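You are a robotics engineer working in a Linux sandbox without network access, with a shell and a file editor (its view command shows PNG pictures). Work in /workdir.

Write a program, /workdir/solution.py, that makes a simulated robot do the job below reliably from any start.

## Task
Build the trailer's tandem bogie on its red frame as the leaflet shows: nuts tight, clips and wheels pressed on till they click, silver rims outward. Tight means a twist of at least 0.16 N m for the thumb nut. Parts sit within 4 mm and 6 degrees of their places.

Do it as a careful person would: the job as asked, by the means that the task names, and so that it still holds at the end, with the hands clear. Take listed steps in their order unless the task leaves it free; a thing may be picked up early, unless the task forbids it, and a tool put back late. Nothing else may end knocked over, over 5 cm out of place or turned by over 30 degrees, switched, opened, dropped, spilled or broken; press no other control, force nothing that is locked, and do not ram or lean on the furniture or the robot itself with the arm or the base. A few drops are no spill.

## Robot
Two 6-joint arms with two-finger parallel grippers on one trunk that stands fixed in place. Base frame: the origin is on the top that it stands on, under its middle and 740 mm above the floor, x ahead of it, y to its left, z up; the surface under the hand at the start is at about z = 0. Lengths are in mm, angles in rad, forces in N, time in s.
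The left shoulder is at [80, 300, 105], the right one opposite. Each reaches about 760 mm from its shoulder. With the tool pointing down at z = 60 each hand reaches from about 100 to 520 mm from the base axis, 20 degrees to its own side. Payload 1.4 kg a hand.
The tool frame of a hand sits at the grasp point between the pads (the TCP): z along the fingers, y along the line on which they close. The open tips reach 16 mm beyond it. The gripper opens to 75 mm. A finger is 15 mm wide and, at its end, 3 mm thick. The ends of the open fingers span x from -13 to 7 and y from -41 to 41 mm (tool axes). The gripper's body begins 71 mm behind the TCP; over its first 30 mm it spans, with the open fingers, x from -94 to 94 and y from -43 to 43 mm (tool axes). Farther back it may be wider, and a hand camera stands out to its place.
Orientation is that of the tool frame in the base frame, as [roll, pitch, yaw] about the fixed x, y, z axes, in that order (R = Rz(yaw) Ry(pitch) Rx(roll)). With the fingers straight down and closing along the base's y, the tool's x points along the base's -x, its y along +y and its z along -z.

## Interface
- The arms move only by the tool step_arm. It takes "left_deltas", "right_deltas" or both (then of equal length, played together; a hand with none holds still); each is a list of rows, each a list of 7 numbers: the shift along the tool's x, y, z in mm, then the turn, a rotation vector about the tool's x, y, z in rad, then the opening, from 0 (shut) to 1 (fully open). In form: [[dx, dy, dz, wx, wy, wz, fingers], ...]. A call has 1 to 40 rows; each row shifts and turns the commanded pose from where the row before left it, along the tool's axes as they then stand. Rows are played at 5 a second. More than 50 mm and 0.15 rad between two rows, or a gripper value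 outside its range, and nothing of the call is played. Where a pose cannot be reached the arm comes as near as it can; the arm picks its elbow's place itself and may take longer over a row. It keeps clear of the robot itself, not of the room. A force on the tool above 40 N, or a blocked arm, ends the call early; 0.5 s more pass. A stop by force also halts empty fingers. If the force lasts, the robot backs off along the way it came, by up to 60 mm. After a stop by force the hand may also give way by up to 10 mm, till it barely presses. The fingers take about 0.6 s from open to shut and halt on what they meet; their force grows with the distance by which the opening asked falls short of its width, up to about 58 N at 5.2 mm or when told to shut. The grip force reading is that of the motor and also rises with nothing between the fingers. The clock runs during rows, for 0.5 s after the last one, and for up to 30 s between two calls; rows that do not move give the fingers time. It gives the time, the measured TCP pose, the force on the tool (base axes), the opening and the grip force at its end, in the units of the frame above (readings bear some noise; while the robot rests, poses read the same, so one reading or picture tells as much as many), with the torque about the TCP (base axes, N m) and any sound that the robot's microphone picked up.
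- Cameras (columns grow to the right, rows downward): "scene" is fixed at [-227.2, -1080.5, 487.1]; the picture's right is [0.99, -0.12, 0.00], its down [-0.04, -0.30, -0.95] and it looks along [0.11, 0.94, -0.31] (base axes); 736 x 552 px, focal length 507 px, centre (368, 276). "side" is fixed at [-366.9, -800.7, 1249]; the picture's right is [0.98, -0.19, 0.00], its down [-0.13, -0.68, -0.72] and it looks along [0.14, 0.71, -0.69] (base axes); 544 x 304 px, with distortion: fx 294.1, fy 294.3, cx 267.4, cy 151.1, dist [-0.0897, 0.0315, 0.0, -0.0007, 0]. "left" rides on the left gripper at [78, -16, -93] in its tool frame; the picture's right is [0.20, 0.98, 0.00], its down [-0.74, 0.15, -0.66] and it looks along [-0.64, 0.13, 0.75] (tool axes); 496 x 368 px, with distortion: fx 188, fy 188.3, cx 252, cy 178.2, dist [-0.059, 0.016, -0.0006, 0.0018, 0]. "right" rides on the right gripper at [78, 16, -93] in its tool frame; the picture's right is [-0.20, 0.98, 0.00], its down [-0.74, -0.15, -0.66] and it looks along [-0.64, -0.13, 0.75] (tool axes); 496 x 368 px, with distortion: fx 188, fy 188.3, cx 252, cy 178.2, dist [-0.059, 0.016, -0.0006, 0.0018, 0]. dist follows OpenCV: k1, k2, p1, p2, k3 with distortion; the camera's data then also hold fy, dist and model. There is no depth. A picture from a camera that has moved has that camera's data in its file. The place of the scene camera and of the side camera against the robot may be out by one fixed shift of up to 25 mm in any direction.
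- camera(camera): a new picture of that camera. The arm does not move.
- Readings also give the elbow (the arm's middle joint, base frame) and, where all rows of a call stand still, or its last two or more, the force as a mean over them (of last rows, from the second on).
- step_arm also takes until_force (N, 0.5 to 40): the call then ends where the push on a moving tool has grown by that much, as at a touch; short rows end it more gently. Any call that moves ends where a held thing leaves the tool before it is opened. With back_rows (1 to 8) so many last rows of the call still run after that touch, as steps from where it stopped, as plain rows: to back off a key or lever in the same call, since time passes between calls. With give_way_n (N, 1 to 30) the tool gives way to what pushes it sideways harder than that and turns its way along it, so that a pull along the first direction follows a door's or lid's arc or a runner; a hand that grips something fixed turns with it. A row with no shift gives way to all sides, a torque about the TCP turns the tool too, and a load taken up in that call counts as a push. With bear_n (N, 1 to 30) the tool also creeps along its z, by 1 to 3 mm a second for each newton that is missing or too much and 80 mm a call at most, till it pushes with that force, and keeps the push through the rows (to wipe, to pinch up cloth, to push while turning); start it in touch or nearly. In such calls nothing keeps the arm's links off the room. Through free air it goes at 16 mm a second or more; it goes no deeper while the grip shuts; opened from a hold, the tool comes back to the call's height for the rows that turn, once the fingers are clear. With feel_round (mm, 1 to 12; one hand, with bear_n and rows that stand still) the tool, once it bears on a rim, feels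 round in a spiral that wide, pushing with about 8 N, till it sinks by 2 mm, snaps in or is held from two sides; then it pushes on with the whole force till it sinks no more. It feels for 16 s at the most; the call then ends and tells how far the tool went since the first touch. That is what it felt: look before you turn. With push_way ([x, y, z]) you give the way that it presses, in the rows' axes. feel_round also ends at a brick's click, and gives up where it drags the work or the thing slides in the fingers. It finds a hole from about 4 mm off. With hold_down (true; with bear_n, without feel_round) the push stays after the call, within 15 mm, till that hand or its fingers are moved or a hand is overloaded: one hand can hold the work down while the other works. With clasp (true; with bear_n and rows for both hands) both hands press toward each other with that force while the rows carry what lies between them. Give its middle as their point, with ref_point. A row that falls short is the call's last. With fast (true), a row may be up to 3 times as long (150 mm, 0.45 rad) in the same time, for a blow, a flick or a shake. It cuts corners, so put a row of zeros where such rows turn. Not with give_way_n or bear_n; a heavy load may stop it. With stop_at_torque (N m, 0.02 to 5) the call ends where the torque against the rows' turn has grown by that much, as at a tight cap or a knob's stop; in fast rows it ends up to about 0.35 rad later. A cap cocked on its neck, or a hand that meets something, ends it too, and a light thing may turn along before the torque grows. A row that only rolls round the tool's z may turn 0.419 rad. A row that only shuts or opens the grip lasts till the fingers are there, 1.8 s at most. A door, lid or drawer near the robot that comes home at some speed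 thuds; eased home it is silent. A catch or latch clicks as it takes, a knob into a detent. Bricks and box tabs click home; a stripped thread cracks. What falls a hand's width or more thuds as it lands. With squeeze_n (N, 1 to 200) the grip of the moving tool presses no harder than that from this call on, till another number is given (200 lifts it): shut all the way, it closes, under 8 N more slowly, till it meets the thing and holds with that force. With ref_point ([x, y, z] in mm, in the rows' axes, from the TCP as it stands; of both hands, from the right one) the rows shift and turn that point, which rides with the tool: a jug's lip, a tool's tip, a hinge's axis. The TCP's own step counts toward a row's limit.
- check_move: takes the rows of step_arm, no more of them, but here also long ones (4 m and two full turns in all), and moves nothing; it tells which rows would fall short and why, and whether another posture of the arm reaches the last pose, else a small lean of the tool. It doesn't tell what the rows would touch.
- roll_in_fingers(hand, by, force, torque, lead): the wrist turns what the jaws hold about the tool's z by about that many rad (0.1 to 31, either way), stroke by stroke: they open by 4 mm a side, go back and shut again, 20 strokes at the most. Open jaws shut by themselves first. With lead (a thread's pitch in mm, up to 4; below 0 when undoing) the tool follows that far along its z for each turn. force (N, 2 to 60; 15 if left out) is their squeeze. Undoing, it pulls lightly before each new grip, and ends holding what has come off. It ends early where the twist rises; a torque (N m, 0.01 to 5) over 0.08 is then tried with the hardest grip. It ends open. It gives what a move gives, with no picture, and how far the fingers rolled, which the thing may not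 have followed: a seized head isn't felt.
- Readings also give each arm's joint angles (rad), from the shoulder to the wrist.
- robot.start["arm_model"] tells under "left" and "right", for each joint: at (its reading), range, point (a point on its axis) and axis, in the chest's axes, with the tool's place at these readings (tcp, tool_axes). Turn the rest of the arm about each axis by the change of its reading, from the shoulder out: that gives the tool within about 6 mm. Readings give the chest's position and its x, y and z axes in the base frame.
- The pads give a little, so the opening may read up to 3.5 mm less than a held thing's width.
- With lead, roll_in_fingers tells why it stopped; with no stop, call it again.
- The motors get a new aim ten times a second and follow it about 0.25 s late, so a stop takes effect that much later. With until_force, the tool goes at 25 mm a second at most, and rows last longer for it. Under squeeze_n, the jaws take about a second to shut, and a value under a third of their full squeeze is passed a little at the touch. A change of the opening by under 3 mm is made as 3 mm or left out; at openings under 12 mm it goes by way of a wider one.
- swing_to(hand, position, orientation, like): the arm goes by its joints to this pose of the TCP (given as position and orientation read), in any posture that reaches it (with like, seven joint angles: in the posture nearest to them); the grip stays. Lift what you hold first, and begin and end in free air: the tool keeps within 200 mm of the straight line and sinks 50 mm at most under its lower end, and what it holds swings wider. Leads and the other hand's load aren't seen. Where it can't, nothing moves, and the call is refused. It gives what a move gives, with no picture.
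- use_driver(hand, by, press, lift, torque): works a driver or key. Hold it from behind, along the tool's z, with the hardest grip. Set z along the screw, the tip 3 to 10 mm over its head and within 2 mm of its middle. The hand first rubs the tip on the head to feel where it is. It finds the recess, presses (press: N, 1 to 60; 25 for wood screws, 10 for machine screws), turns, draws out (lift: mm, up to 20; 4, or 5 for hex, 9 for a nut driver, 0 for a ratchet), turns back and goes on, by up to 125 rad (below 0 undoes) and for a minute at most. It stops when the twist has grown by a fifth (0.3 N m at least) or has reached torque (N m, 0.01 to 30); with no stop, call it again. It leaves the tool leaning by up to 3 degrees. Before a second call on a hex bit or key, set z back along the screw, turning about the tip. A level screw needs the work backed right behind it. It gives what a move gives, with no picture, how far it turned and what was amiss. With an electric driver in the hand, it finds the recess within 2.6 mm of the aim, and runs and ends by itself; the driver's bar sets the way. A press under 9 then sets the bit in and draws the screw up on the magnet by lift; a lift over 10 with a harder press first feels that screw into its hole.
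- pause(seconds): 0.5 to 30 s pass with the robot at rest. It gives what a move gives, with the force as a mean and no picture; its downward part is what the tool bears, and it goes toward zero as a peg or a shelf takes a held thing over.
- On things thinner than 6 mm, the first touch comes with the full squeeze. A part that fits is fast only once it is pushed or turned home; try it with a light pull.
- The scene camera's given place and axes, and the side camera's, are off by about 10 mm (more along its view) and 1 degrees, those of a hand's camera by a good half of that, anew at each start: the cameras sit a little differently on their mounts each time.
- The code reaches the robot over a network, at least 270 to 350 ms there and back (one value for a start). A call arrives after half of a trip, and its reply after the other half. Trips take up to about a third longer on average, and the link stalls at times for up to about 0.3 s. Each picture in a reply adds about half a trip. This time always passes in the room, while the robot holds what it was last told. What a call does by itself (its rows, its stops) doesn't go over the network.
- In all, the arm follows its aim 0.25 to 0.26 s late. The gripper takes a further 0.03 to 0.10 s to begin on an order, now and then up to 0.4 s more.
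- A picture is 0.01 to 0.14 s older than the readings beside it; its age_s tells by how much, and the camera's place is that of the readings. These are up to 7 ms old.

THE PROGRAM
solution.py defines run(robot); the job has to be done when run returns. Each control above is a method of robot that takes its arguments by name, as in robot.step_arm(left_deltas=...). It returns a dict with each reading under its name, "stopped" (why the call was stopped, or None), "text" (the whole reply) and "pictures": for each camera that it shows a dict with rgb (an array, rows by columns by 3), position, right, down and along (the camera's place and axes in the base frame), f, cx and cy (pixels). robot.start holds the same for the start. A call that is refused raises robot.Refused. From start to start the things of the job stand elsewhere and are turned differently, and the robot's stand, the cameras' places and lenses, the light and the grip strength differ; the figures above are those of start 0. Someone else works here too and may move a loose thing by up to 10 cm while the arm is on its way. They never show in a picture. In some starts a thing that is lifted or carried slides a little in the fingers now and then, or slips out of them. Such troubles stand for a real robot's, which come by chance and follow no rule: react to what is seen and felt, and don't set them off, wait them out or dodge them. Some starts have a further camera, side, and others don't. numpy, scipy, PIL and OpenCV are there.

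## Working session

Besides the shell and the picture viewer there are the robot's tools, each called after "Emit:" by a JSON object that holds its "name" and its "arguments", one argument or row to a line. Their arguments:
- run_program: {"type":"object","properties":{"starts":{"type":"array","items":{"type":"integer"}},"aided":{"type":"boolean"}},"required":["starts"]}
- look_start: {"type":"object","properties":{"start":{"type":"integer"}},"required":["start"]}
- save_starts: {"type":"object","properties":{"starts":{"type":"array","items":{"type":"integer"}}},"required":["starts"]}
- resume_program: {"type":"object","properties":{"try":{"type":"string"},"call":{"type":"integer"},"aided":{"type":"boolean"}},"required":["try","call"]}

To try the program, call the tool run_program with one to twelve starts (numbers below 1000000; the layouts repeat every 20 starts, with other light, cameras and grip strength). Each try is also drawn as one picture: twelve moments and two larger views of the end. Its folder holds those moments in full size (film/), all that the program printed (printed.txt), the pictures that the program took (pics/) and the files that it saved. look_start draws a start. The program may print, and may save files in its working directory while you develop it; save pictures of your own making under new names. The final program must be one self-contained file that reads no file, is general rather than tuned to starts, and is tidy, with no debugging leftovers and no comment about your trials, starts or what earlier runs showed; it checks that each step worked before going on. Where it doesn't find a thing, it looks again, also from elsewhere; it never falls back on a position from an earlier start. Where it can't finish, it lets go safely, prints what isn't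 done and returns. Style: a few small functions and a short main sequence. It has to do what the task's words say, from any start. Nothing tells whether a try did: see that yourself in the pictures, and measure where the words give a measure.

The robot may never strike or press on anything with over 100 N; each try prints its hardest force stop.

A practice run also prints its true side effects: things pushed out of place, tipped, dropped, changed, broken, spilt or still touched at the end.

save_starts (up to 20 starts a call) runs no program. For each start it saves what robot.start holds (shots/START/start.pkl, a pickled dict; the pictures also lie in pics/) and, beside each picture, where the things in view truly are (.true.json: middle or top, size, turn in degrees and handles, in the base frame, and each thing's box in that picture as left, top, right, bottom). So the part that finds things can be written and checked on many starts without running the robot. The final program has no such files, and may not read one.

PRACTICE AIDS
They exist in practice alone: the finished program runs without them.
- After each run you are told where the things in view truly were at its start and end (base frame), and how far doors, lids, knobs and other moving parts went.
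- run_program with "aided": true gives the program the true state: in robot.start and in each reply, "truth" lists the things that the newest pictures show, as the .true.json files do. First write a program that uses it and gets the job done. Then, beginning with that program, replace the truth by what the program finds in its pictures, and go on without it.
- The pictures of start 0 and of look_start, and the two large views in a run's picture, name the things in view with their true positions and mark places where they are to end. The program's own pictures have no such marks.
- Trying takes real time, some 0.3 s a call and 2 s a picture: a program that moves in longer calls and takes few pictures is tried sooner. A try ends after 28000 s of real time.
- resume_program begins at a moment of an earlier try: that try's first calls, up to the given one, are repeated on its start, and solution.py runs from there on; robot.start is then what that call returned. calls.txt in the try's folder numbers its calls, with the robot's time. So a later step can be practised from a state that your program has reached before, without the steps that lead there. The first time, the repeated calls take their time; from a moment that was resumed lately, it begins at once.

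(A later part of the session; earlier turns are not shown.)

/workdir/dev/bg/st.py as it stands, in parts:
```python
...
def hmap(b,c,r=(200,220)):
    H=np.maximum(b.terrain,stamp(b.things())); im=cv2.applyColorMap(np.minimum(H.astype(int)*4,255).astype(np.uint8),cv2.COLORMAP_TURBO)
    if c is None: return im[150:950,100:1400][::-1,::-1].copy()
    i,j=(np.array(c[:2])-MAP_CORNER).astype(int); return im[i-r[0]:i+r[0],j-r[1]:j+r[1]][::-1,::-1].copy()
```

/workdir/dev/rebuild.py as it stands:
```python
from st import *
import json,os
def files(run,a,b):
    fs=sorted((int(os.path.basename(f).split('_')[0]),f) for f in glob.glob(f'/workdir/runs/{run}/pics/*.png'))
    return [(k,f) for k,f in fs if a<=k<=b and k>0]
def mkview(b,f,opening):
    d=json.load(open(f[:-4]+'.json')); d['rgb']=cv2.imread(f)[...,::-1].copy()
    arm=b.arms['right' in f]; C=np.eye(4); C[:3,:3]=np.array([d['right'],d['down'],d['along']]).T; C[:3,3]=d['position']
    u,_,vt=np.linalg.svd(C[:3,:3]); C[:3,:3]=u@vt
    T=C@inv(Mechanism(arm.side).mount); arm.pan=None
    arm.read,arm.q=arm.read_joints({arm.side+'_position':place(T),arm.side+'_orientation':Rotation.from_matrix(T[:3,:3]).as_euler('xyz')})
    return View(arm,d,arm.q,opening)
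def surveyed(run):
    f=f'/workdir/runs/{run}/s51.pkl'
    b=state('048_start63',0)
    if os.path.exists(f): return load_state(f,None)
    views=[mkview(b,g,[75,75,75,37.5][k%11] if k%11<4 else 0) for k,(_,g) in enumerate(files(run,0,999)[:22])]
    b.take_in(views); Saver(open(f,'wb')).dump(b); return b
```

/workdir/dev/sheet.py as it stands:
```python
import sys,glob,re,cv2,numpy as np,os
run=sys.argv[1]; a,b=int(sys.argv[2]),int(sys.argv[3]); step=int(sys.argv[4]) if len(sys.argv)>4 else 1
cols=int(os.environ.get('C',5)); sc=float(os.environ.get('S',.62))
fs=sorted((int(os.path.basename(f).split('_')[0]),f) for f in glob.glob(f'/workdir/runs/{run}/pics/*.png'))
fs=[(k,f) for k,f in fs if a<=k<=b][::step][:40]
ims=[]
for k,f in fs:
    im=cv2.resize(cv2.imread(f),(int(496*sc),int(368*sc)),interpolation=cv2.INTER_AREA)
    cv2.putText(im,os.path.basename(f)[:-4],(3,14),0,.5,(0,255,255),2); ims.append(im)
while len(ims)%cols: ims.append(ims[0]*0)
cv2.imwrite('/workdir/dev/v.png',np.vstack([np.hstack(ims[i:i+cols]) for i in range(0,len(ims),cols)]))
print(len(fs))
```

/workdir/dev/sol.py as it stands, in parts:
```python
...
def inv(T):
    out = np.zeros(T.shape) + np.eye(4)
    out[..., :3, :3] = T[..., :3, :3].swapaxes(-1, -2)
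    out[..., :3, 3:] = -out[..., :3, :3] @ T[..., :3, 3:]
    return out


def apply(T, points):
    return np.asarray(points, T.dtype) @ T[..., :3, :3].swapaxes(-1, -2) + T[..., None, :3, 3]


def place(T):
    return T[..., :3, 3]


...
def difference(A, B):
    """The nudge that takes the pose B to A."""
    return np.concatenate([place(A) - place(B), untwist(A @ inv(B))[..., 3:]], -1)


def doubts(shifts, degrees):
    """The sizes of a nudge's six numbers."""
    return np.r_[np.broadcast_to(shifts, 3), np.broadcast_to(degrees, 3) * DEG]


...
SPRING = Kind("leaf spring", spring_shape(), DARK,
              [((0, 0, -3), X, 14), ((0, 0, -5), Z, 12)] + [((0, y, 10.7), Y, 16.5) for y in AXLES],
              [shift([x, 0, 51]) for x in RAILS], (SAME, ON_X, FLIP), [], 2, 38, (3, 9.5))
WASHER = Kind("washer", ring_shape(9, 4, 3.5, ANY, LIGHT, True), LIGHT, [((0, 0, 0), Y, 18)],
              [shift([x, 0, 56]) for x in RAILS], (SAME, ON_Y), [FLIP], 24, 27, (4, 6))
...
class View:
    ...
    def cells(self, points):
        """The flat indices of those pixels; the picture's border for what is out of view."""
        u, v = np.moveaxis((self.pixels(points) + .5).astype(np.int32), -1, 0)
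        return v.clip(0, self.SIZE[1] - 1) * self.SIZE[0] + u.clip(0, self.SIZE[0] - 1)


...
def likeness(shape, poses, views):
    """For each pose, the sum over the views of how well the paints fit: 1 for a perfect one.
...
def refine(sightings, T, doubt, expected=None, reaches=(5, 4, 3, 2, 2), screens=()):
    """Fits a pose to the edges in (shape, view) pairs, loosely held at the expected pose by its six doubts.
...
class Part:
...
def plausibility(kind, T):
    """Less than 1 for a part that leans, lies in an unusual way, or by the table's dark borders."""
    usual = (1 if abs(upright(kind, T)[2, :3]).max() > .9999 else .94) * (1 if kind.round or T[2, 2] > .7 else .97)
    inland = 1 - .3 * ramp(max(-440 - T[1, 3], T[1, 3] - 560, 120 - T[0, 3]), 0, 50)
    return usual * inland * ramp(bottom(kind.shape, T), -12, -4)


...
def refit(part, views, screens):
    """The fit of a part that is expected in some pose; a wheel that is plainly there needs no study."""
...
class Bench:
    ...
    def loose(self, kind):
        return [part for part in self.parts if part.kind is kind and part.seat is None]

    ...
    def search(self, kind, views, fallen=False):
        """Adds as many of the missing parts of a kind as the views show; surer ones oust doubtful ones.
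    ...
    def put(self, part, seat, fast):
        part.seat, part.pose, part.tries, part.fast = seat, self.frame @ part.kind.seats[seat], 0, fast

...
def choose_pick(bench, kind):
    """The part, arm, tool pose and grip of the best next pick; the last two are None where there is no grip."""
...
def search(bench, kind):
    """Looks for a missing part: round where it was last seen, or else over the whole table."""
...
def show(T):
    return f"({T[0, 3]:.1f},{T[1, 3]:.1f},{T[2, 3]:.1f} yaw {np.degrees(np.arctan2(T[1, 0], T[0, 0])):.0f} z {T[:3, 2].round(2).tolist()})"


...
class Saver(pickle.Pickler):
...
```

View /workdir/dev/v1.png

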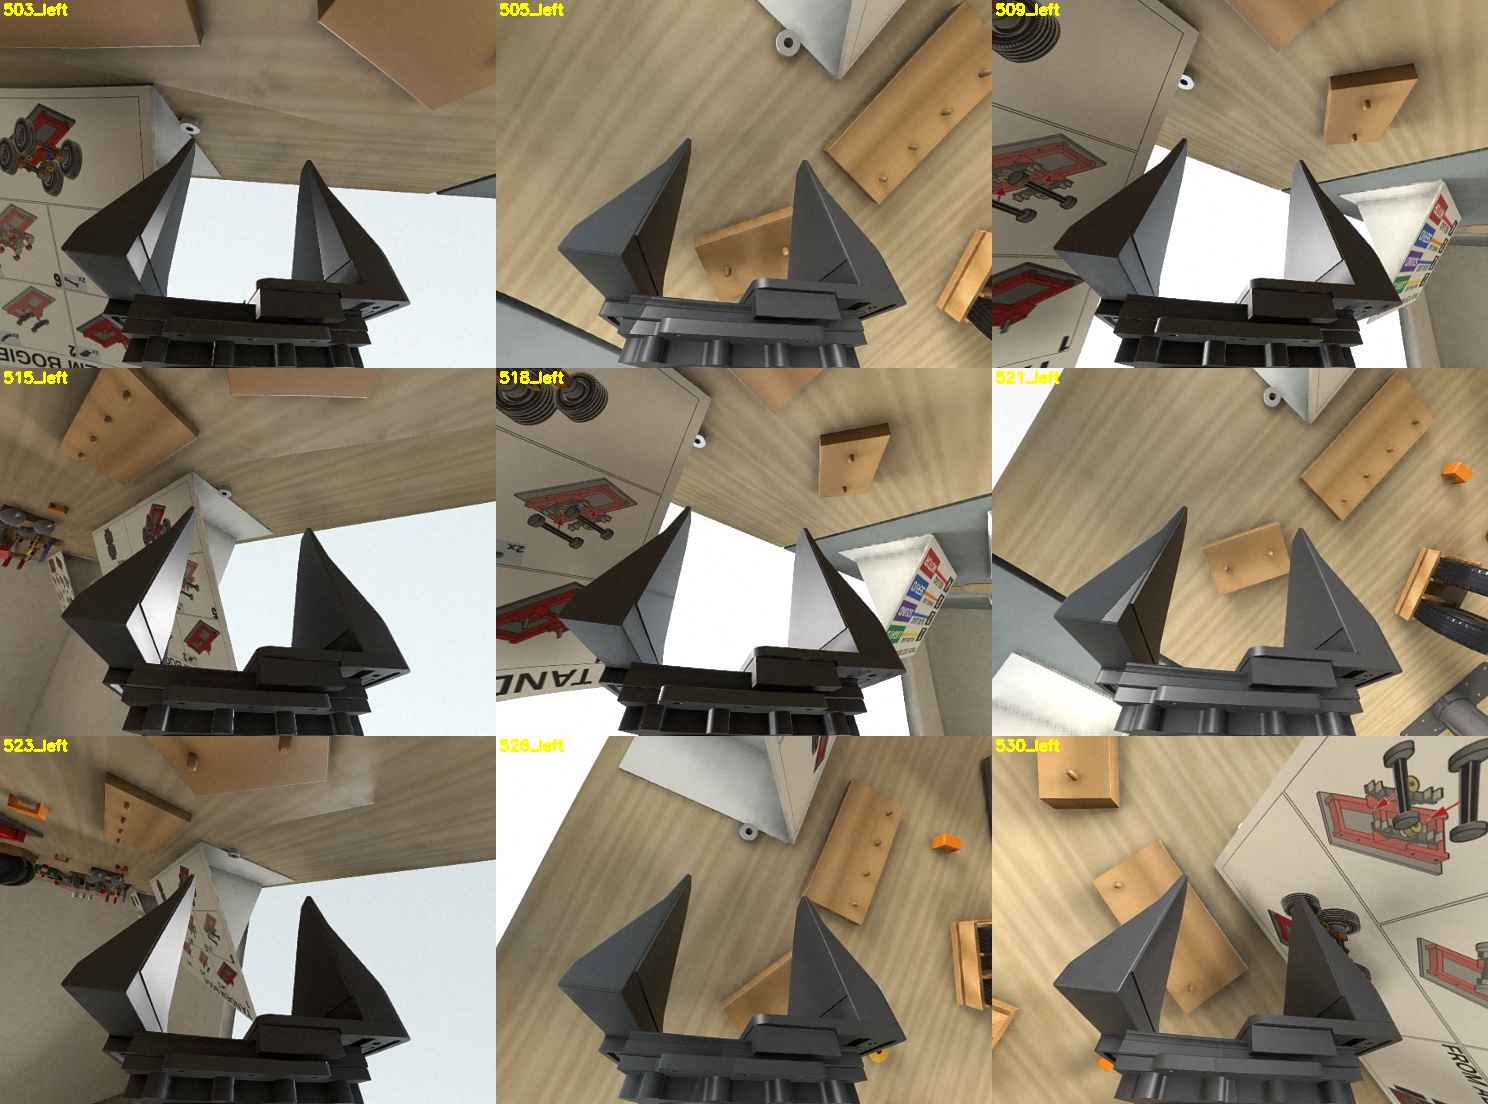

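```bash
cd /workdir/dev; cat ../src/e_finding.py
```

```text
# ---------------------------------------------------------------- finding the parts

SURE = .5


class Part:
    def __init__(self, kind, pose, quality=1):
        self.kind, self.pose, self.quality = kind, pose, quality
        self.seat = self.bound = None
        self.seen_by, self.silver, self.tries, self.fast, self.checked = [], 0, 0, False, False


def bottom(shape, T):
    return apply(T, shape.corners)[..., 2].min(-1)


def upright(kind, T):
    """For a round part that doesn't lie flat, the same pose with its y axis as steep as it gets."""
    return T @ turn(Z, np.arctan2(-T[2, 0], T[2, 1])) if kind.round and abs(T[2, 2]) < .9 else T


def levelled(kind, T):
    """The nearest pose in which the part stands square on the table."""
    T = upright(kind, T)
    k = abs(T[2, :3]).argmax()
    axis = np.cross(T[:3, k] * np.sign(T[2, k]), Z)
    T = nudge(T, np.r_[0, 0, 0, unit(axis) * np.arcsin(length(axis))])
    return shift(-bottom(kind.shape, T) * Z) @ T


def turned_to(kind, T, way):
    """For a part whose two faces have the same shape but not the same use, the pose with its z more along a way."""
    return T @ FLIP if kind in (NUT, WHEEL) and T[:3, 2] @ way < 0 else T


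def views_of(point, views, screens, most):
    """The nearest views that show a point."""
    seeing = [view for view in views if view.clear.ravel()[view.cells(apply(inv(view.pose), [point]))[0]]
              and not any(shape.hides(place(inv(T) @ view.pose), apply(inv(T), [point]))[0] for shape, T in screens)]
    far = np.array([length(place(view.pose) - point) for view in seeing])
    return [seeing[k] for k in np.argsort(far)[:most] if far[k] < 2 * far.min()]


def plausibility(kind, T):
    """Less than 1 for a part that leans, lies in an unusual way, or by the table's dark borders."""
    usual = (1 if abs(upright(kind, T)[2, :3]).max() > .9999 else .94) * (1 if kind.round or T[2, 2] > .7 else .97)
    inland = 1 - .3 * ramp(max(-440 - T[1, 3], T[1, 3] - 560, 120 - T[0, 3]), 0, 50)
    return usual * inland * ramp(bottom(kind.shape, T), -12, -4)


def presence(shape, T, views, screens, doubt, expected=None):
    """Fits a pose that is nearly known; returns it with how well edges and paints agree."""
    T, share, _ = refine([(shape, view) for view in views], T, doubt, expected, (4, 3, 2, 2), screens)
    return T, share ** .6 * max(likeness(shape, T[None], views)[0] / len(views), 0) ** .4


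def fit_pose(kind, T, views, screens, leaning):
    """Fits a loose part's pose from near T, square on its support or free to lean."""
    level = levelled(kind, T)
    T = upright(kind, T) if leaning else shift(place(T) - place(level)) @ level
    doubt = doubts((9, 9, 2), (6, 6, 20) if leaning else (.01, .01, 20))
    T, quality = presence(kind.shape, T, views, screens, doubt, level)
    return Part(kind, upright(kind, T), quality * plausibility(kind, T))


def polish(part, views, screens):
    """Fits a part again from poses round its own, lest the fit rest on wrong edges."""
    for size in (3, 1.5):
        starts = nudge(part.pose, RNG.standard_normal((8, 6)) * doubts((size, size, size / 2), (0, 0, size)))
        part = surest([part, *(fit_pose(part.kind, T, views, screens, False) for T in starts)])
    return part


def agreement(part, views, screens):
    """How well a pose agrees with the views if each of them may be out by a little."""
    shape, total = part.kind.shape, 0
    for view in views:
        T = climb(shape, part.pose, [view], doubts(.8, (.1, .1, 1)), 4, 48)
        share = refine([(shape, view)], T, doubts(1, (.1, .1, 2)), None, (3, 2, 2), screens)[1]
        total += share ** .4 * max(likeness(shape, T[None], [view])[0], 0) ** .6
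    return total / len(views) * plausibility(part.kind, part.pose)


def study(part, views, screens):
    """The best fit of a part in close views: first of its place, then of the way that it lies there."""
    kind, radius = part.kind, part.kind.shape.radius
    part = surest(examine(kind, place(part.pose), views, screens, 6 + radius / 8, [part.pose]))
    rivals = [part, *examine(kind, place(part.pose), views, screens, radius / 6)]
    rivals += [polish(rival, views, screens) for rival in rivals[:len(kind.rests) + 1]]
    way = max(rivals, key=lambda rival: agreement(rival, views, screens)).pose
    return surest(rival for rival in rivals if abs(abs(rival.pose[2, 2]) - abs(way[2, 2])) < .01
                  and (kind.round or rival.pose[:3, 2] @ way[:3, 2] > .99))


def refit(part, views, screens):
    """The fit of a part that is expected in some pose; a wheel that is plainly there needs no study."""
    if part.kind is not WHEEL:
        return study(part, views, screens)
    found = Part(WHEEL, *presence(WHEEL.shape, part.pose, views, screens, doubts((2, 2, .3), (.2, .2, 3))))
    studied = study(part, views, screens) if found.quality < SURE else found
    return studied if studied.quality > found.quality + .1 else found


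def surest(parts):
    return max(parts, key=lambda part: part.quality)


def best_guess(kind, rests, point, spread, views, lean=0):
    """The resting pose, near a point or on the table under it, in which the paints fit best; and how well."""
    count = 200 if kind.shape.radius < 20 and not lean else 600
    poses = turn(Y, RNG.uniform(-lean, lean, count)) @ np.array(rests)[RNG.integers(len(rests), size=count)]
    x, y, z = (point + RNG.uniform(-spread, spread, (count, 3)) * [1, 1, .5]).T
    floor = -bottom(kind.shape, poses)
    z = np.where(np.arange(count) % 2, z.clip(floor - 4), floor + RNG.choice([0, 0, 8], count))
    poses = lying(x, y, RNG.uniform(0, 2 * np.pi, count), z) @ poses
    T = poses[likeness(kind.shape, poses, views[:4]).argmax()]
    step = np.clip(spread / 3, 1.2, 8)
    T = climb(kind.shape, T, views, doubts((step, step, min(step, 3)), (10 * lean, 10 * lean, 10)), 7, 64)
    return T, likeness(kind.shape, T[None], views)[0] / len(views)


def examine(kind, point, views, screens, spread, guesses=()):
    """Fits of a part that lies in any pose near a point; first those in which it rests square."""
    guesses = [*guesses, *(best_guess(kind, [rest], point, spread, views)[0] for rest in kind.rests)]
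    square = [fit_pose(kind, T, views, screens, False) for T in guesses]
    guesses = [part.pose for part in square]
    guesses += [best_guess(kind, kind.rests, point, spread, views, 1)[0] for _ in range(2)]
    guesses = [climb(kind.shape, T, views, doubts(2 + kind.shape.radius / 25, (16, 16, 5)), 9, 96) for T in guesses]
    return square + [fit_pose(kind, T, views, screens, True) for T in guesses]


SEARCHED = np.stack(np.meshgrid(np.arange(50., 700, 4), np.arange(-560., 640, 4), [0], indexing="ij"), -1)[:, :, 0]


def hot_spots(kind, views, floor, free, most):
    """Where, in the free cells of a floor of some height, the views agree on a patch of the part's paint."""
    points = (SEARCHED + (place(levelled(kind, kind.rests[0])) + (floor + 3) * Z)).astype(np.float32)
    total, weight = 0, 1e-6
    for view in views:
        seen = apply(inv(view.pose).astype(np.float32), points)
        cells = view.cells(seen)
        w = view.clear.ravel()[cells] / (seen ** 2).sum(-1)
        total, weight = total + w * (view.maps[kind.paint].ravel()[cells] + 100.) / 200, weight + w
    blur, share = np.ptp(kind.shape.corners, axis=0).min() / 12 + .5, total / weight * free
    evidence = cv2.GaussianBlur(share, (0, 0), blur) - cv2.GaussianBlur(share, (0, 0), 4 * blur)
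    reach = int(kind.shape.radius / 8) * 2 + 3
    peaks = (evidence == cv2.dilate(evidence, np.ones((reach, reach)))) & (evidence > .04)
    return list(points[peaks][np.argsort(-evidence[peaks])][:most].astype(float))


def find_parts(kind, views, others, most, perches=()):
    """The parts of a kind that the views show on the table or on some perches, the surest first.

    Others and perches are the (shape, pose) of known things."""
    screens, tops = [(shape, T) for shape, T in others if shape.radius > 40], widened(stamp(perches), 25)
    bare = above(widened(stamp([(shape, T) for shape, T in others if shape is not FRAME]), 4), SEARCHED) == 0
    bare &= np.any([length(SEARCHED - place(view.pose)) < 440 for view in views], 0)
    spots, rough, found = hot_spots(kind, views, 0, bare, 30), [], []
    for floor in (30, 52) if perches else ():
        spots += hot_spots(kind, views, floor, above(tops, SEARCHED) < 0, 8)
    for point in spots:
        seeing = views_of(point, views, screens, 6)
        for _ in range(3 if len(seeing) > 1 else 0):
            T, fit = best_guess(kind, kind.rests, point, kind.shape.radius * .55, seeing)
            rough.append(Part(kind, T, fit * plausibility(kind, T)))
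    for k, part in enumerate(distinct(rough, others, .17)[:24]):
        seeing = views_of(place(part.pose), views, screens, 8)
        if seeing and (k < most + 5 or len(distinct(found, others, SURE)) < most):
            found.append(surest(examine(kind, place(part.pose), seeing, screens, kind.shape.radius / 5)))
    resting = [part for part in found if above(tops, apply(part.pose, kind.shape.corners)).min() < 30]
    return distinct(resting, others, .33)[:most]


def distinct(parts, others, least):
    """Those parts of some quality that lie neither in a known thing nor in a surer part."""
    kept = []
    for part in sorted(parts, key=lambda part: -part.quality):
        shape, taken = part.kind.shape, others + [(other.kind.shape, other.pose) for other in kept]
        if part.quality > least and not any(overlap(shape, part.pose, *other) for other in taken):
            kept.append(part)
    return kept


def overlap(shape, T, other, pose):
    """Whether a good part of one body lies within another."""
    if length(place(T) - place(pose)) < min(shape.radius, other.radius) / 2:
        return True
    return (other.depth(apply(inv(pose) @ T, shape.skin(400)[0])) > -1.5).mean() > .2


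HUB, TYRE = lathe((9, 13), (13, 13), (17, 13), sides=16), lathe((27, 13), (31, 13))


def shine(T, view, screens):
    """A picture's evidence that the hub on a wheel's +z side is the silver one, by how it stands out from the tyre."""
    facing, tones = unit(place(inv(T) @ view.pose))[2], []
    for points in apply(T, HUB), apply(T, TYRE):
        cells = view.cells(apply(inv(view.pose), points))
        seen = view.clear.ravel()[cells] & (points[:, 2] > min(T[2, 3] - 24, 24))
        for shape, pose in screens:
            seen &= ~shape.hides(place(inv(pose) @ view.pose), apply(inv(pose), points), -3)
        if seen.sum() < 25:
            return 0
        tones.append(np.log(view.rgb.reshape(-1, 3)[cells[seen]].mean(1) + 6))
    contrast = np.percentile(tones[0], 80) - np.median(tones[1])
    return ramp(facing, .25, .55) * np.clip(contrast - min(.1 + 1.05 * facing, .8), -.4, .4)


def turn_silver_up(part, views, screens):
    """Turns a wheel's pose so that its z points out of the silver rim, by these views and, less so, by earlier ones."""
    evidence = sum(shine(part.pose, view, screens) - shine(part.pose @ FLIP, view, screens) for view in views)
    log("shine", round(evidence, 2), round(part.silver, 2), show(part.pose))  #D
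    evidence += min(part.silver, 3) * .55
    part.pose, part.silver = part.pose if evidence >= 0 else part.pose @ FLIP, abs(evidence)
```

View /workdir/dev/v2.png

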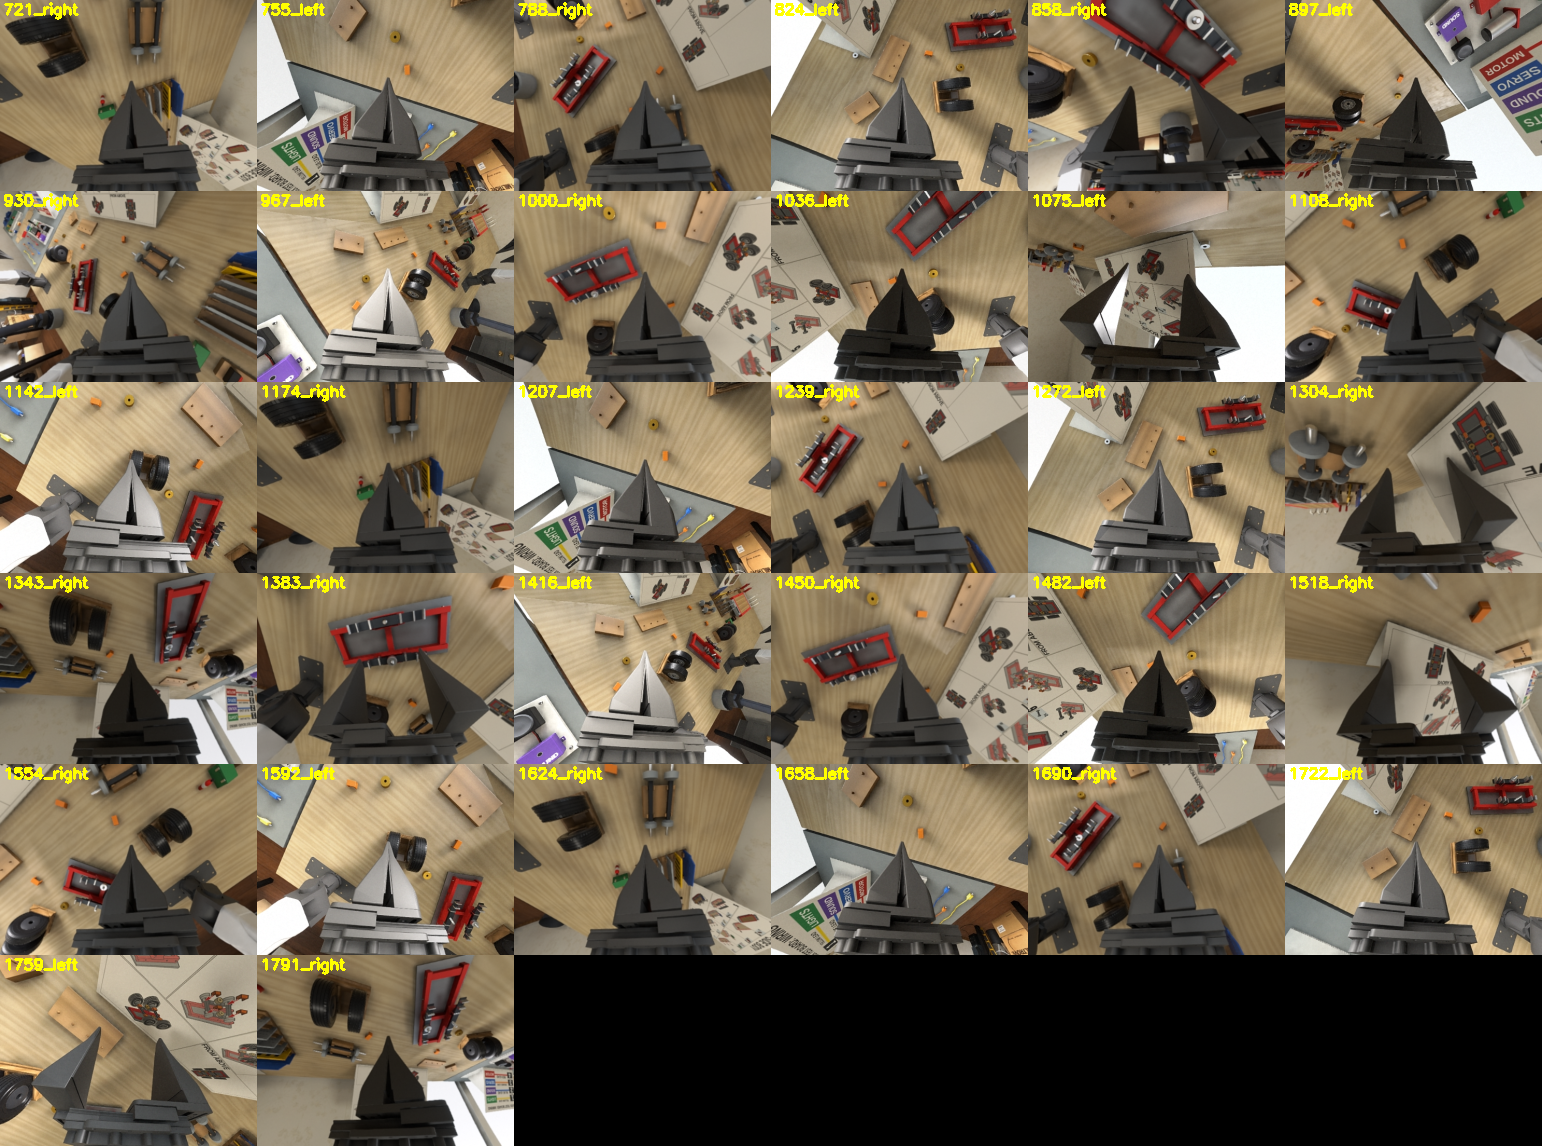

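```bash
cd /workdir/dev; cat st.py; cat > /tmp/a.py <<'E'
from rebuild import *
import time
t=time.time()
b=surveyed('056_start126')
print(time.time()-t)
for p in b.parts: print(p.kind.name, place(p.pose).round(), round(p.quality,2))
E
PYTHONPATH=.:$PYTHONPATH python /tmp/a.py 2>&1 | tail -22
```

```text
from runlab import *
def state(run,call):
    fs={int(re.findall(r's(\d+)\.pkl',f)[0]):f for f in glob.glob(f'/workdir/runs/{run}/s[0-9]*.pkl')}; c=max(k for k in fs if k<=call)
    return load_state(fs[c],None)
def hmap(b,c,r=(200,220)):
    H=np.maximum(b.terrain,stamp(b.things())); im=cv2.applyColorMap(np.minimum(H.astype(int)*4,255).astype(np.uint8),cv2.COLORMAP_TURBO)
    if c is None: return im[150:950,100:1400][::-1,::-1].copy()
    i,j=(np.array(c[:2])-MAP_CORNER).astype(int); return im[i-r[0]:i+r[0],j-r[1]:j+r[1]][::-1,::-1].copy()
found clip (344.0,397.5,5.6 yaw -156 z [0.0, 0.0, 1.0]) 0.67 0
found thumb nut (276.8,73.2,4.9 yaw 107 z [-0.0, -0.0, 1.0]) 0.76 0
found thumb nut (400.3,328.8,4.4 yaw -35 z [-0.0, 0.0, 1.0]) 0.69 0
found washer (443.5,9.3,2.9 yaw -175 z [-0.0, 0.0, 1.0]) 0.72 0
found washer (601.6,230.1,4.1 yaw 128 z [-0.0, 0.0, 1.0]) 0.6 0
103.84965991973877
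wheel [304. 159.  50.] 0.7
wheel [279. 210.  50.] 0.7
wheel [ 267. -344.   50.] 0.67
wheel [ 268. -287.   50.] 0.67
axle [ 441. -321.   24.] 0.66
axle [ 488. -330.   24.] 0.63
leaf spring [464. 101.  19.] 0.67
leaf spring [641. 337.  13.] 0.55
clip [397.  72.   5.] 0.74
clip [ 374. -242.    7.] 0.71
clip [ 499. -157.    7.] 0.71
clip [344. 397.   6.] 0.67
thumb nut [277.  73.   5.] 0.76
thumb nut [400. 329.   4.] 0.69
washer [443.   9.   3.] 0.72
washer [602. 230.   4.] 0.6
```

```bash
cd /workdir/dev; cat > /tmp/a.py <<'E'
from rebuild import *
import sol
b=surveyed('056_start126')
w=[p for p in b.parts if p.kind is WASHER][1]
vs=[mkview(b,f,75) for k,f in files('056_start126',503,509)]
for i in range(4):
    found=refit(Part(WASHER,w.pose),vs,[])
    print(show(found.pose), round(found.quality,2))
T=found.pose
for v in vs:
    T2,share,_=refine([(WASHER.shape,v)],T,doubts(1,(.1,.1,2)),None,(3,2,2),[])
    print('view',round(share,2), likeness(WASHER.shape,T2[None],[v])[0].round(2), difference(T2,T)[:3].round(1))
print('plaus',plausibility(WASHER,T))
w.pose=T
for p in b.parts:
    if p.kind is SPRING: b.put(p,len([q for q in b.parts if q.kind is SPRING and q.seat is not None]),False)
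w0=[p for p in b.parts if p.kind is WASHER][0]; b.put(w0,0,False)
b.busy=None
r=choose_pick(b,WASHER)
print(r[1].side if r[1] else None, None if r[2] is None else show(r[2]), r[3])
cv2.imwrite('v.png',cv2.resize(hmap(b,place(T),(120,120)),None,fx=3,fy=3,interpolation=0))
E
PYTHONPATH=.:$PYTHONPATH python /tmp/a.py 2>&1 | tail -22; C=6 S=.52 python sheet.py 056_start126 1795 2050 2; cp v.png v2.png; grep -n "def likeness" -A28 ../src/c_vision.py
```

```text
(605.9,228.1,16.4 yaw 88 z [1.0, -0.04, -0.0]) 0.14
(604.6,246.4,15.8 yaw -93 z [-0.98, 0.05, 0.19]) 0.15
(601.5,227.9,17.6 yaw -95 z [-0.98, 0.09, 0.18]) 0.12
(602.5,227.3,18.7 yaw -92 z [-1.0, 0.04, 0.0]) 0.14
view 0.25 0.14 [-0.2 -0.   0.1]
view 0.16 0.01 [-0.  -0.1 -0. ]
view 0.28 0.05 [ 0.1 -0.1  0. ]
plaus 1.0
choose washer [[17.9]] stops 190 [0.] 0 1
picking 1.7 -2.3 False Grip(width=np.float64(18.0), mounts=np.True_, slant=0)
left (595.5,227.5,28.5 yaw 178 z [0.64, -0.02, -0.77]) Grip(width=np.float64(18.0), mounts=np.True_, slant=0)
40
119:def likeness(shape, poses, views):
120-    """For each pose, the sum over the views of how well the paints fit: 1 for a perfect one.
121-
122-    A mirror shows its paint only where it reflects what is overhead; elsewhere it looks like the table."""
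123-    total = 0
124-    for view, (member, offset) in itertools.product(views, shape.members):
125-        points, paints, glints = templates(member)
126-        M = (inv(view.pose) @ poses @ offset).astype(np.float32)
127-        sight = (place(inv(M)) @ SIGHTS.T).argmax(-1)
128-        fits = view.maps.ravel()[paints[sight] * view.clear.size + view.cells(apply(M, points[sight]))]
129-        shows, lacks = WITHIN, 1 - WITHIN
130-        if member.mirror:
131-            shows = WITHIN * ramp((glints[sight] @ (poses @ offset)[:, 2, :3, None])[..., 0], -.2, .3)
132-            lacks = (1 - shows) * (paints[sight] == LIGHT)
133-        weights = shows / (shows.sum(-1, keepdims=True) + 1) - lacks / lacks.sum(-1, keepdims=True)
134-        total = total + (fits * weights).sum(-1) / 200 * member.grain
135-    return total / sum(member.grain for member, _ in shape.members)
136-
137-
138-def climb(shape, T, views, spread, rounds=7, count=120):
139-    """The pose near T with the best likeness, by a cloud of poses that draws together."""
140-    mean, root = np.zeros(6), np.diag(spread)
141-    for _ in range(rounds):
142-        x = mean + RNG.standard_normal((count, len(root))) @ root
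143-        best = x[np.argsort(-likeness(shape, nudge(T, x), views))[:count // 8]]
144-        root = np.linalg.qr(np.r_[(best - best.mean(0)) * np.sqrt(.75 / len(best)), root * .5], "r")
145-        mean = best.mean(0)
146-    return nudge(T, mean)
147-
```

View /workdir/dev/v2.png

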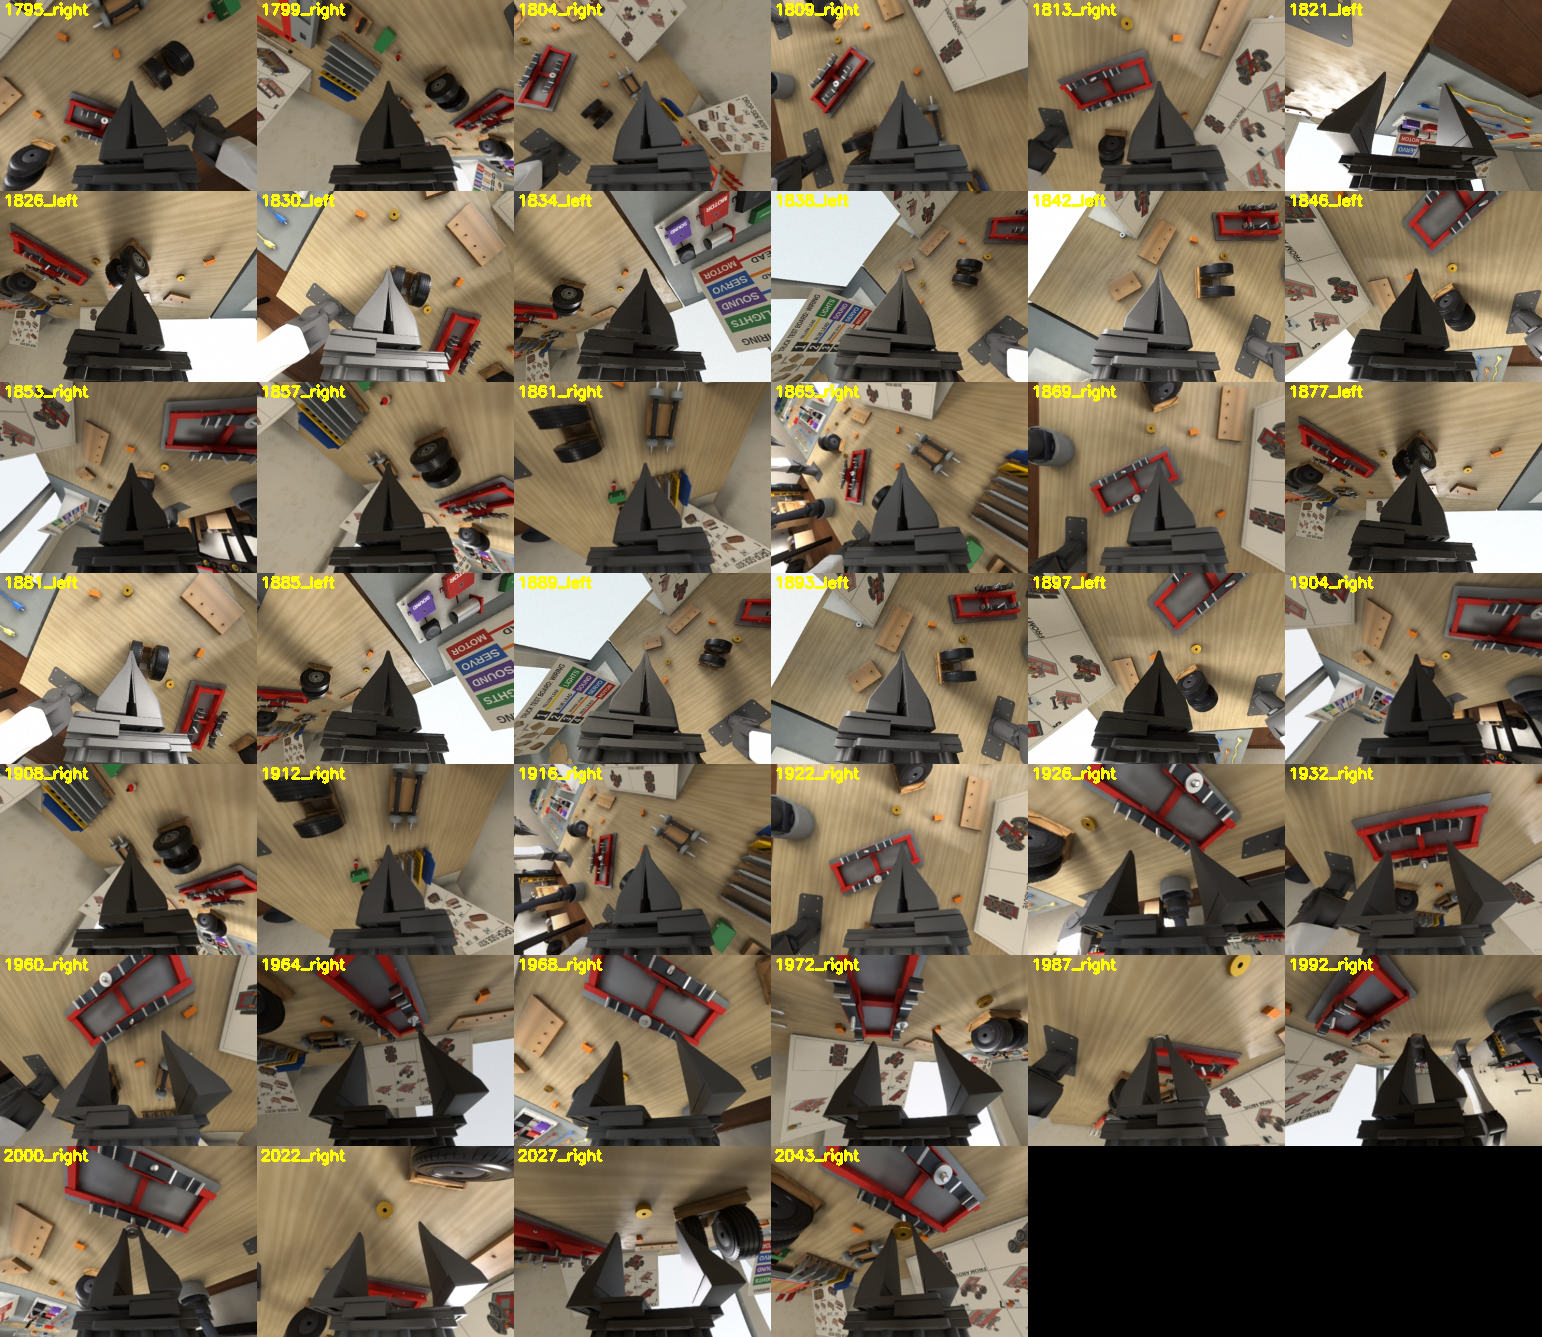

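```bash
cd /workdir/dev; cat > /tmp/a.py <<'E'
from rebuild import *
b=surveyed('056_start126')
w=[p for p in b.parts if p.kind is WASHER][1]
fs=files('056_start126',503,530)
vs=[mkview(b,f,75) for k,f in fs]
ims=[]
for (k,f),v in zip(fs,vs):
    px=v.cells(apply(inv(v.pose),[place(w.pose)]))[0]; r,c=divmod(px,v.rgb.shape[1])
    im=cv2.copyMakeBorder(v.rgb[...,::-1].copy(),60,60,60,60,0)[r+10:r+110,c+10:c+110]
    im=cv2.resize(im,None,fx=3,fy=3,interpolation=cv2.INTER_CUBIC); cv2.drawMarker(im,(150,150),(0,0,255),0,14,1); cv2.putText(im,str(k),(3,14),0,.5,(0,255,255),2)
    ims.append(im); print(k, r,c, place(v.pose).round())
while len(ims)%5: ims.append(ims[0]*0)
cv2.imwrite('v.png',np.vstack([np.hstack(ims[i:i+5]) for i in range(0,len(ims),5)]))
E
PYTHONPATH=.:$PYTHONPATH python /tmp/a.py 2>&1 | tail -22
```

```text
503 140 272 [480. 251.  97.]
505 148 278 [607. 250. 157.]
509 124 271 [476. 143. 142.]
515 124 272 [477. 336. 153.]
518 114 272 [457. 132. 176.]
521 112 275 [584. 284. 220.]
523 123 270 [491. 397. 106.]
526 179 267 [605. 268. 192.]
530 83 226 [542. 114. 191.]
```

View /workdir/dev/v.png

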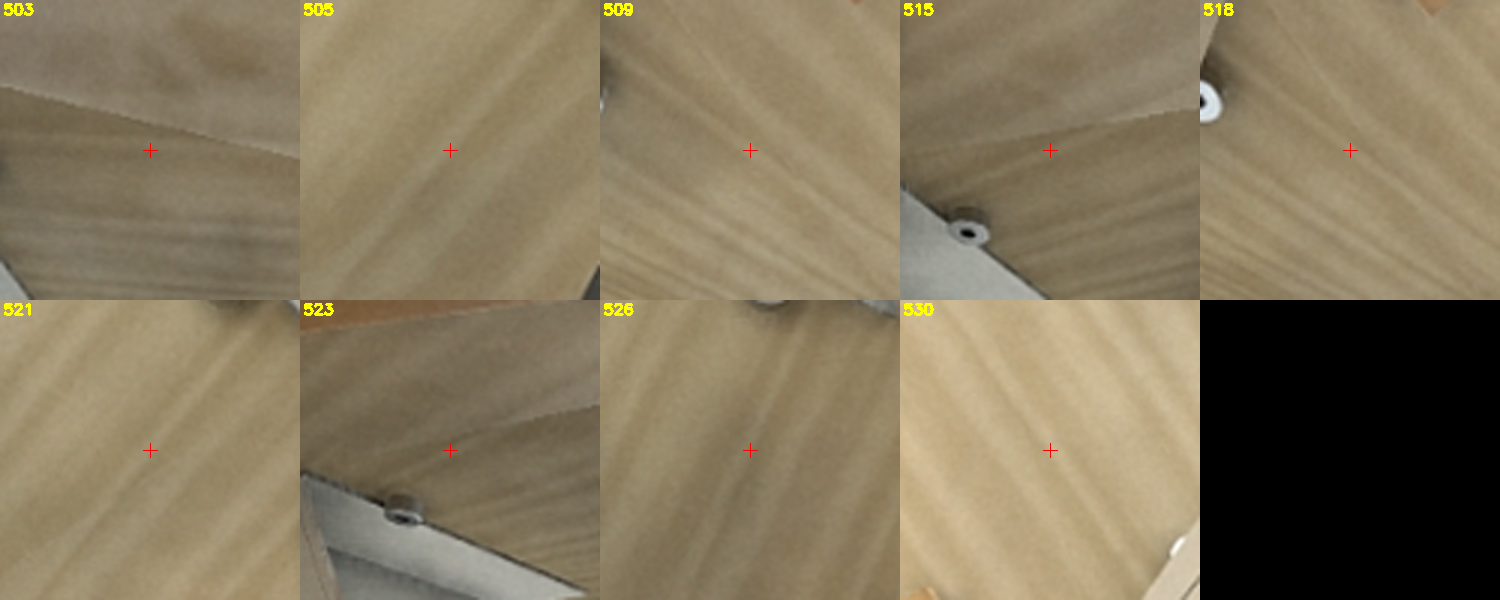

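```bash
cd /workdir/dev; cat > /tmp/a.py <<'E'
from rebuild import *
b=surveyed('056_start126')
w=[p for p in b.parts if p.kind is WASHER][1]
for p in b.parts:
    if p.kind is SPRING: b.put(p,len([q for q in b.parts if q.kind is SPRING and q.seat is not None]),False)
w0=[p for p in b.parts if p.kind is WASHER][0]; b.put(w0,0,False)
b.parts.remove(w)
print([k for k,f in files('056_start126',500,560)])
vs=[mkview(b,f,75) for k,f in files('056_start126',515,523)]
b.search(WASHER,vs,True)
for p in b.loose(WASHER): print('found',show(p.pose),round(p.quality,2))
p=b.loose(WASHER)[0]
Saver(open('/tmp/b126.pkl','wb')).dump(b)
for a,c in ((526,535),(536,552),(503,509)):
  vs=[mkview(b,f,75) for k,f in files('056_start126',a,c)]
  for i in range(2):
    found=refit(Part(WASHER,p.pose),vs,[])
    print(a,len(vs),show(found.pose), round(found.quality,2))
  for v in vs:
    T2,share,_=refine([(WASHER.shape,v)],p.pose,doubts(1,(.1,.1,2)),None,(3,2,2),[])
    print('  view',place(v.pose).round(),round(share,2), likeness(WASHER.shape,T2[None],[v])[0].round(2), difference(T2,p.pose)[:3].round(1))
m=hmap(b,place(p.pose),(120,120)); m=cv2.resize(m,None,fx=3,fy=3,interpolation=0); cv2.drawMarker(m,(360,360),(255,255,255),0,14,1)
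cv2.imwrite('v.png',m)
b.busy=None
r=choose_pick(b,WASHER)
print(r[1].side if r[1] else None, None if r[2] is None else show(r[2]), r[3])
E
PYTHONPATH=.:$PYTHONPATH python /tmp/a.py 2>&1 | tail -42; cat ../src/f_heights.py
```

```text
[503, 505, 509, 515, 518, 521, 523, 526, 530, 534, 538, 541, 545, 548, 551, 553, 556]
likely washer (226.1,-50.6,56.0 yaw 120 z [0.0, -0.0, 1.0]) 0 []
found (618.3,173.3,6.3 yaw 58 z [0.0, 0.0, 1.0]) 0.58
526 3 (619.5,175.2,6.3 yaw 100 z [0.0, 0.0, 1.0]) 0.52
526 3 (619.5,175.1,6.2 yaw 101 z [0.0, 0.0, 1.0]) 0.52
  view [605. 268. 192.] 0.5 0.45 [ 0.4  0.4 -0.3]
  view [542. 114. 191.] 0.32 -0.01 [-0.3  0.2 -0.2]
  view [535. 293.  59.] 0.84 0.59 [ 0.2 -0.7 -0.4]
536 5 (618.5,171.4,4.5 yaw 75 z [0.0, 0.0, 1.0]) 0.28
536 5 (618.6,171.2,4.3 yaw 98 z [0.0, 0.0, 1.0]) 0.27
  view [601. 284. 200.] 0.87 0.65 [ 0.2 -0.8  0.3]
  view [533. 106. 196.] 0.26 -0.1 [-0.1  0.1 -0.1]
  view [423. 214. 109.] 0.45 0.26 [-0.2 -0.2 -0.5]
  view [533. 105. 195.] 0.24 -0.11 [-0.1 -0.  -0.1]
  view [530.   5. 195.] 0.07 -0.2 [-0.2 -0.  -0.1]
503 3 (619.4,171.7,4.4 yaw 80 z [0.0, 0.0, 1.0]) 0.6
503 3 (619.4,171.7,4.4 yaw 86 z [0.0, 0.0, 1.0]) 0.61
  view [480. 251.  97.] 0.84 0.6 [-0.1 -0.6 -0.9]
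  view [607. 250. 157.] 0.76 0.62 [ 0.8 -0.3  0.5]
  view [476. 143. 142.] 0.64 0.49 [-0.   0.8 -0. ]
choose washer [[59.0]] stops 190 [0.] 0 1
picking 55.7 43.9 True Grip(width=np.float64(18.0), mounts=True, slant=0)
left (614.8,179.9,17.5 yaw 118 z [0.32, -0.6, -0.73]) Grip(width=np.float64(18.0), mounts=True, slant=0)
# ---------------------------------------------------------------- what stands in the way

MAP_CORNER, MAP_SIZE = np.array([-200, -720]), (1000, 1440)
LEVELS = np.array([0, 6, 12, 20, 28, 40, 55, 75, 100, 130, 170, 255], np.uint8)
BOARD = 10
CLEARANCE = 14


def carve(views):
    """A map of heights by the millimetre: the lowest level through which the views see wood, or a board's."""
    ground = np.dstack([np.moveaxis(np.mgrid[2:MAP_SIZE[0]:4, 2:MAP_SIZE[1]:4], 0, -1) + MAP_CORNER,
                        np.zeros(np.array(MAP_SIZE) // 4)]).astype(np.float32)
    votes, voters = np.zeros((2,) + LEVELS.shape + ground.shape[:2])
    votes[-1], tan = 2, 0
    for view in views:
        wood = cv2.erode(view.tan, np.ones((3, 3))).ravel()
        for k in np.flatnonzero(LEVELS < place(view.pose)[2] - 40):
            seen = apply((inv(view.pose) @ shift(LEVELS[k] * Z)).astype(np.float32), ground)
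            cells = view.cells(seen)
            near = view.clear.ravel()[cells] & (seen[..., 2] > 20) & ((seen ** 2).sum(-1) < 520 ** 2)
            voters[k] += near
            votes[k] += near & (wood[cells] > 0)
            tan = tan + wood[cells] * near * float(k == 1)
    tan = (tan / votes[1].clip(1)).astype(np.uint8)
    boards = (cv2.medianBlur(tan, 3) > cv2.medianBlur(np.maximum(tan, 85), 51) + 18.) * np.uint8(BOARD)
    boards = cv2.morphologyEx(boards, cv2.MORPH_OPEN, np.ones((7, 7)))
    heights = np.maximum(LEVELS[(votes >= np.maximum(2, .4 * voters)).argmax(0)], boards)
    return cv2.resize(cv2.medianBlur(heights, 3), MAP_SIZE[::-1], interpolation=cv2.INTER_NEAREST)


def open_up(heights):
    """What shows no wood is the robot's foot in front, the floor at the left, and the leaning leaflet at the back."""
    front = heights[:110 - MAP_CORNER[0]]
    front[front > 40] = 40
    bare = (heights[100 - MAP_CORNER[0]:600 - MAP_CORNER[0]] == 0).mean(0) > .5
    heights[:, np.flatnonzero(bare).max(initial=1100) - 12:] = 0
    back = heights[470 - MAP_CORNER[0]:, -340 - MAP_CORNER[1]:340 - MAP_CORNER[1]]
    tall = cv2.morphologyEx((back > 90).astype(np.uint8), cv2.MORPH_CLOSE, np.ones((5, 61)))
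    depth = np.maximum.accumulate(cv2.morphologyEx(tall, cv2.MORPH_OPEN, np.ones((5, 61)))).cumsum(0)
    back[depth > 0] = (8 + 2.1 * depth[depth > 0]).clip(0, 255)


def stamp(things):
    """The map of the heights of (shape, pose) pairs."""
    heights = np.zeros(MAP_SIZE, np.uint8)
    solids = [apply(T, hull.points) for shape, T in things for hull in shape.hulls]
    for corners in sorted(solids, key=lambda corners: corners[:, 2].max()):
        rim = cv2.convexHull(((corners[:, :2] - MAP_CORNER)[:, ::-1] * 16).astype(np.int32))
        cv2.fillConvexPoly(heights, rim, round(np.clip(corners[:, 2].max(), 1, 255)), shift=4)
    return heights


def widened(heights, by):
    return cv2.dilate(heights, np.ones((2 * by + 1,) * 2))


def above(heights, points):
    """How far each point lies above a map."""
    i, j = np.moveaxis((points[..., :2] + (.5 - MAP_CORNER).astype(points.dtype)).astype(np.int32), -1, 0)
    return points[..., 2] - heights[i.clip(0, MAP_SIZE[0] - 1), j.clip(0, MAP_SIZE[1] - 1)]


class Room:
    """The heights of the known things, bare and with a wide berth, and of everything with a small and a wide margin."""

    def __init__(self, terrain, things):
        self.known = stamp(things)
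        self.near = widened(np.maximum(terrain, self.known), 2)
        self.wide = widened(self.near, 10)
        self.berth = np.maximum(self.wide, widened(self.known, 32))

    def crowding(self, tools, opening):
        """By how much the fingers must stay above these tool poses, and what the closeness of things costs."""
        tools = tools.astype(np.float32)
        fingers = apply(tools, np.concatenate([finger_points(opening), finger_points(opening + CLEARANCE)], -2))
        lift = (1 - above(self.known, fingers)).max(-1).clip(0)
        close = (-above(self.near, fingers).min(-1) - lift).clip(0)
        body = apply(tools, BODY_POINTS)
        known, near, wide = (above(heights, body).min(-1) + lift for heights in (self.known, self.near, self.wide))
        cost = close / 2.5 + (12 - wide).clip(0, 36) / 4 - near.clip(None, 0) / 1.5
        return lift, np.where((known > 3) & (near > -25), cost, np.inf)
```

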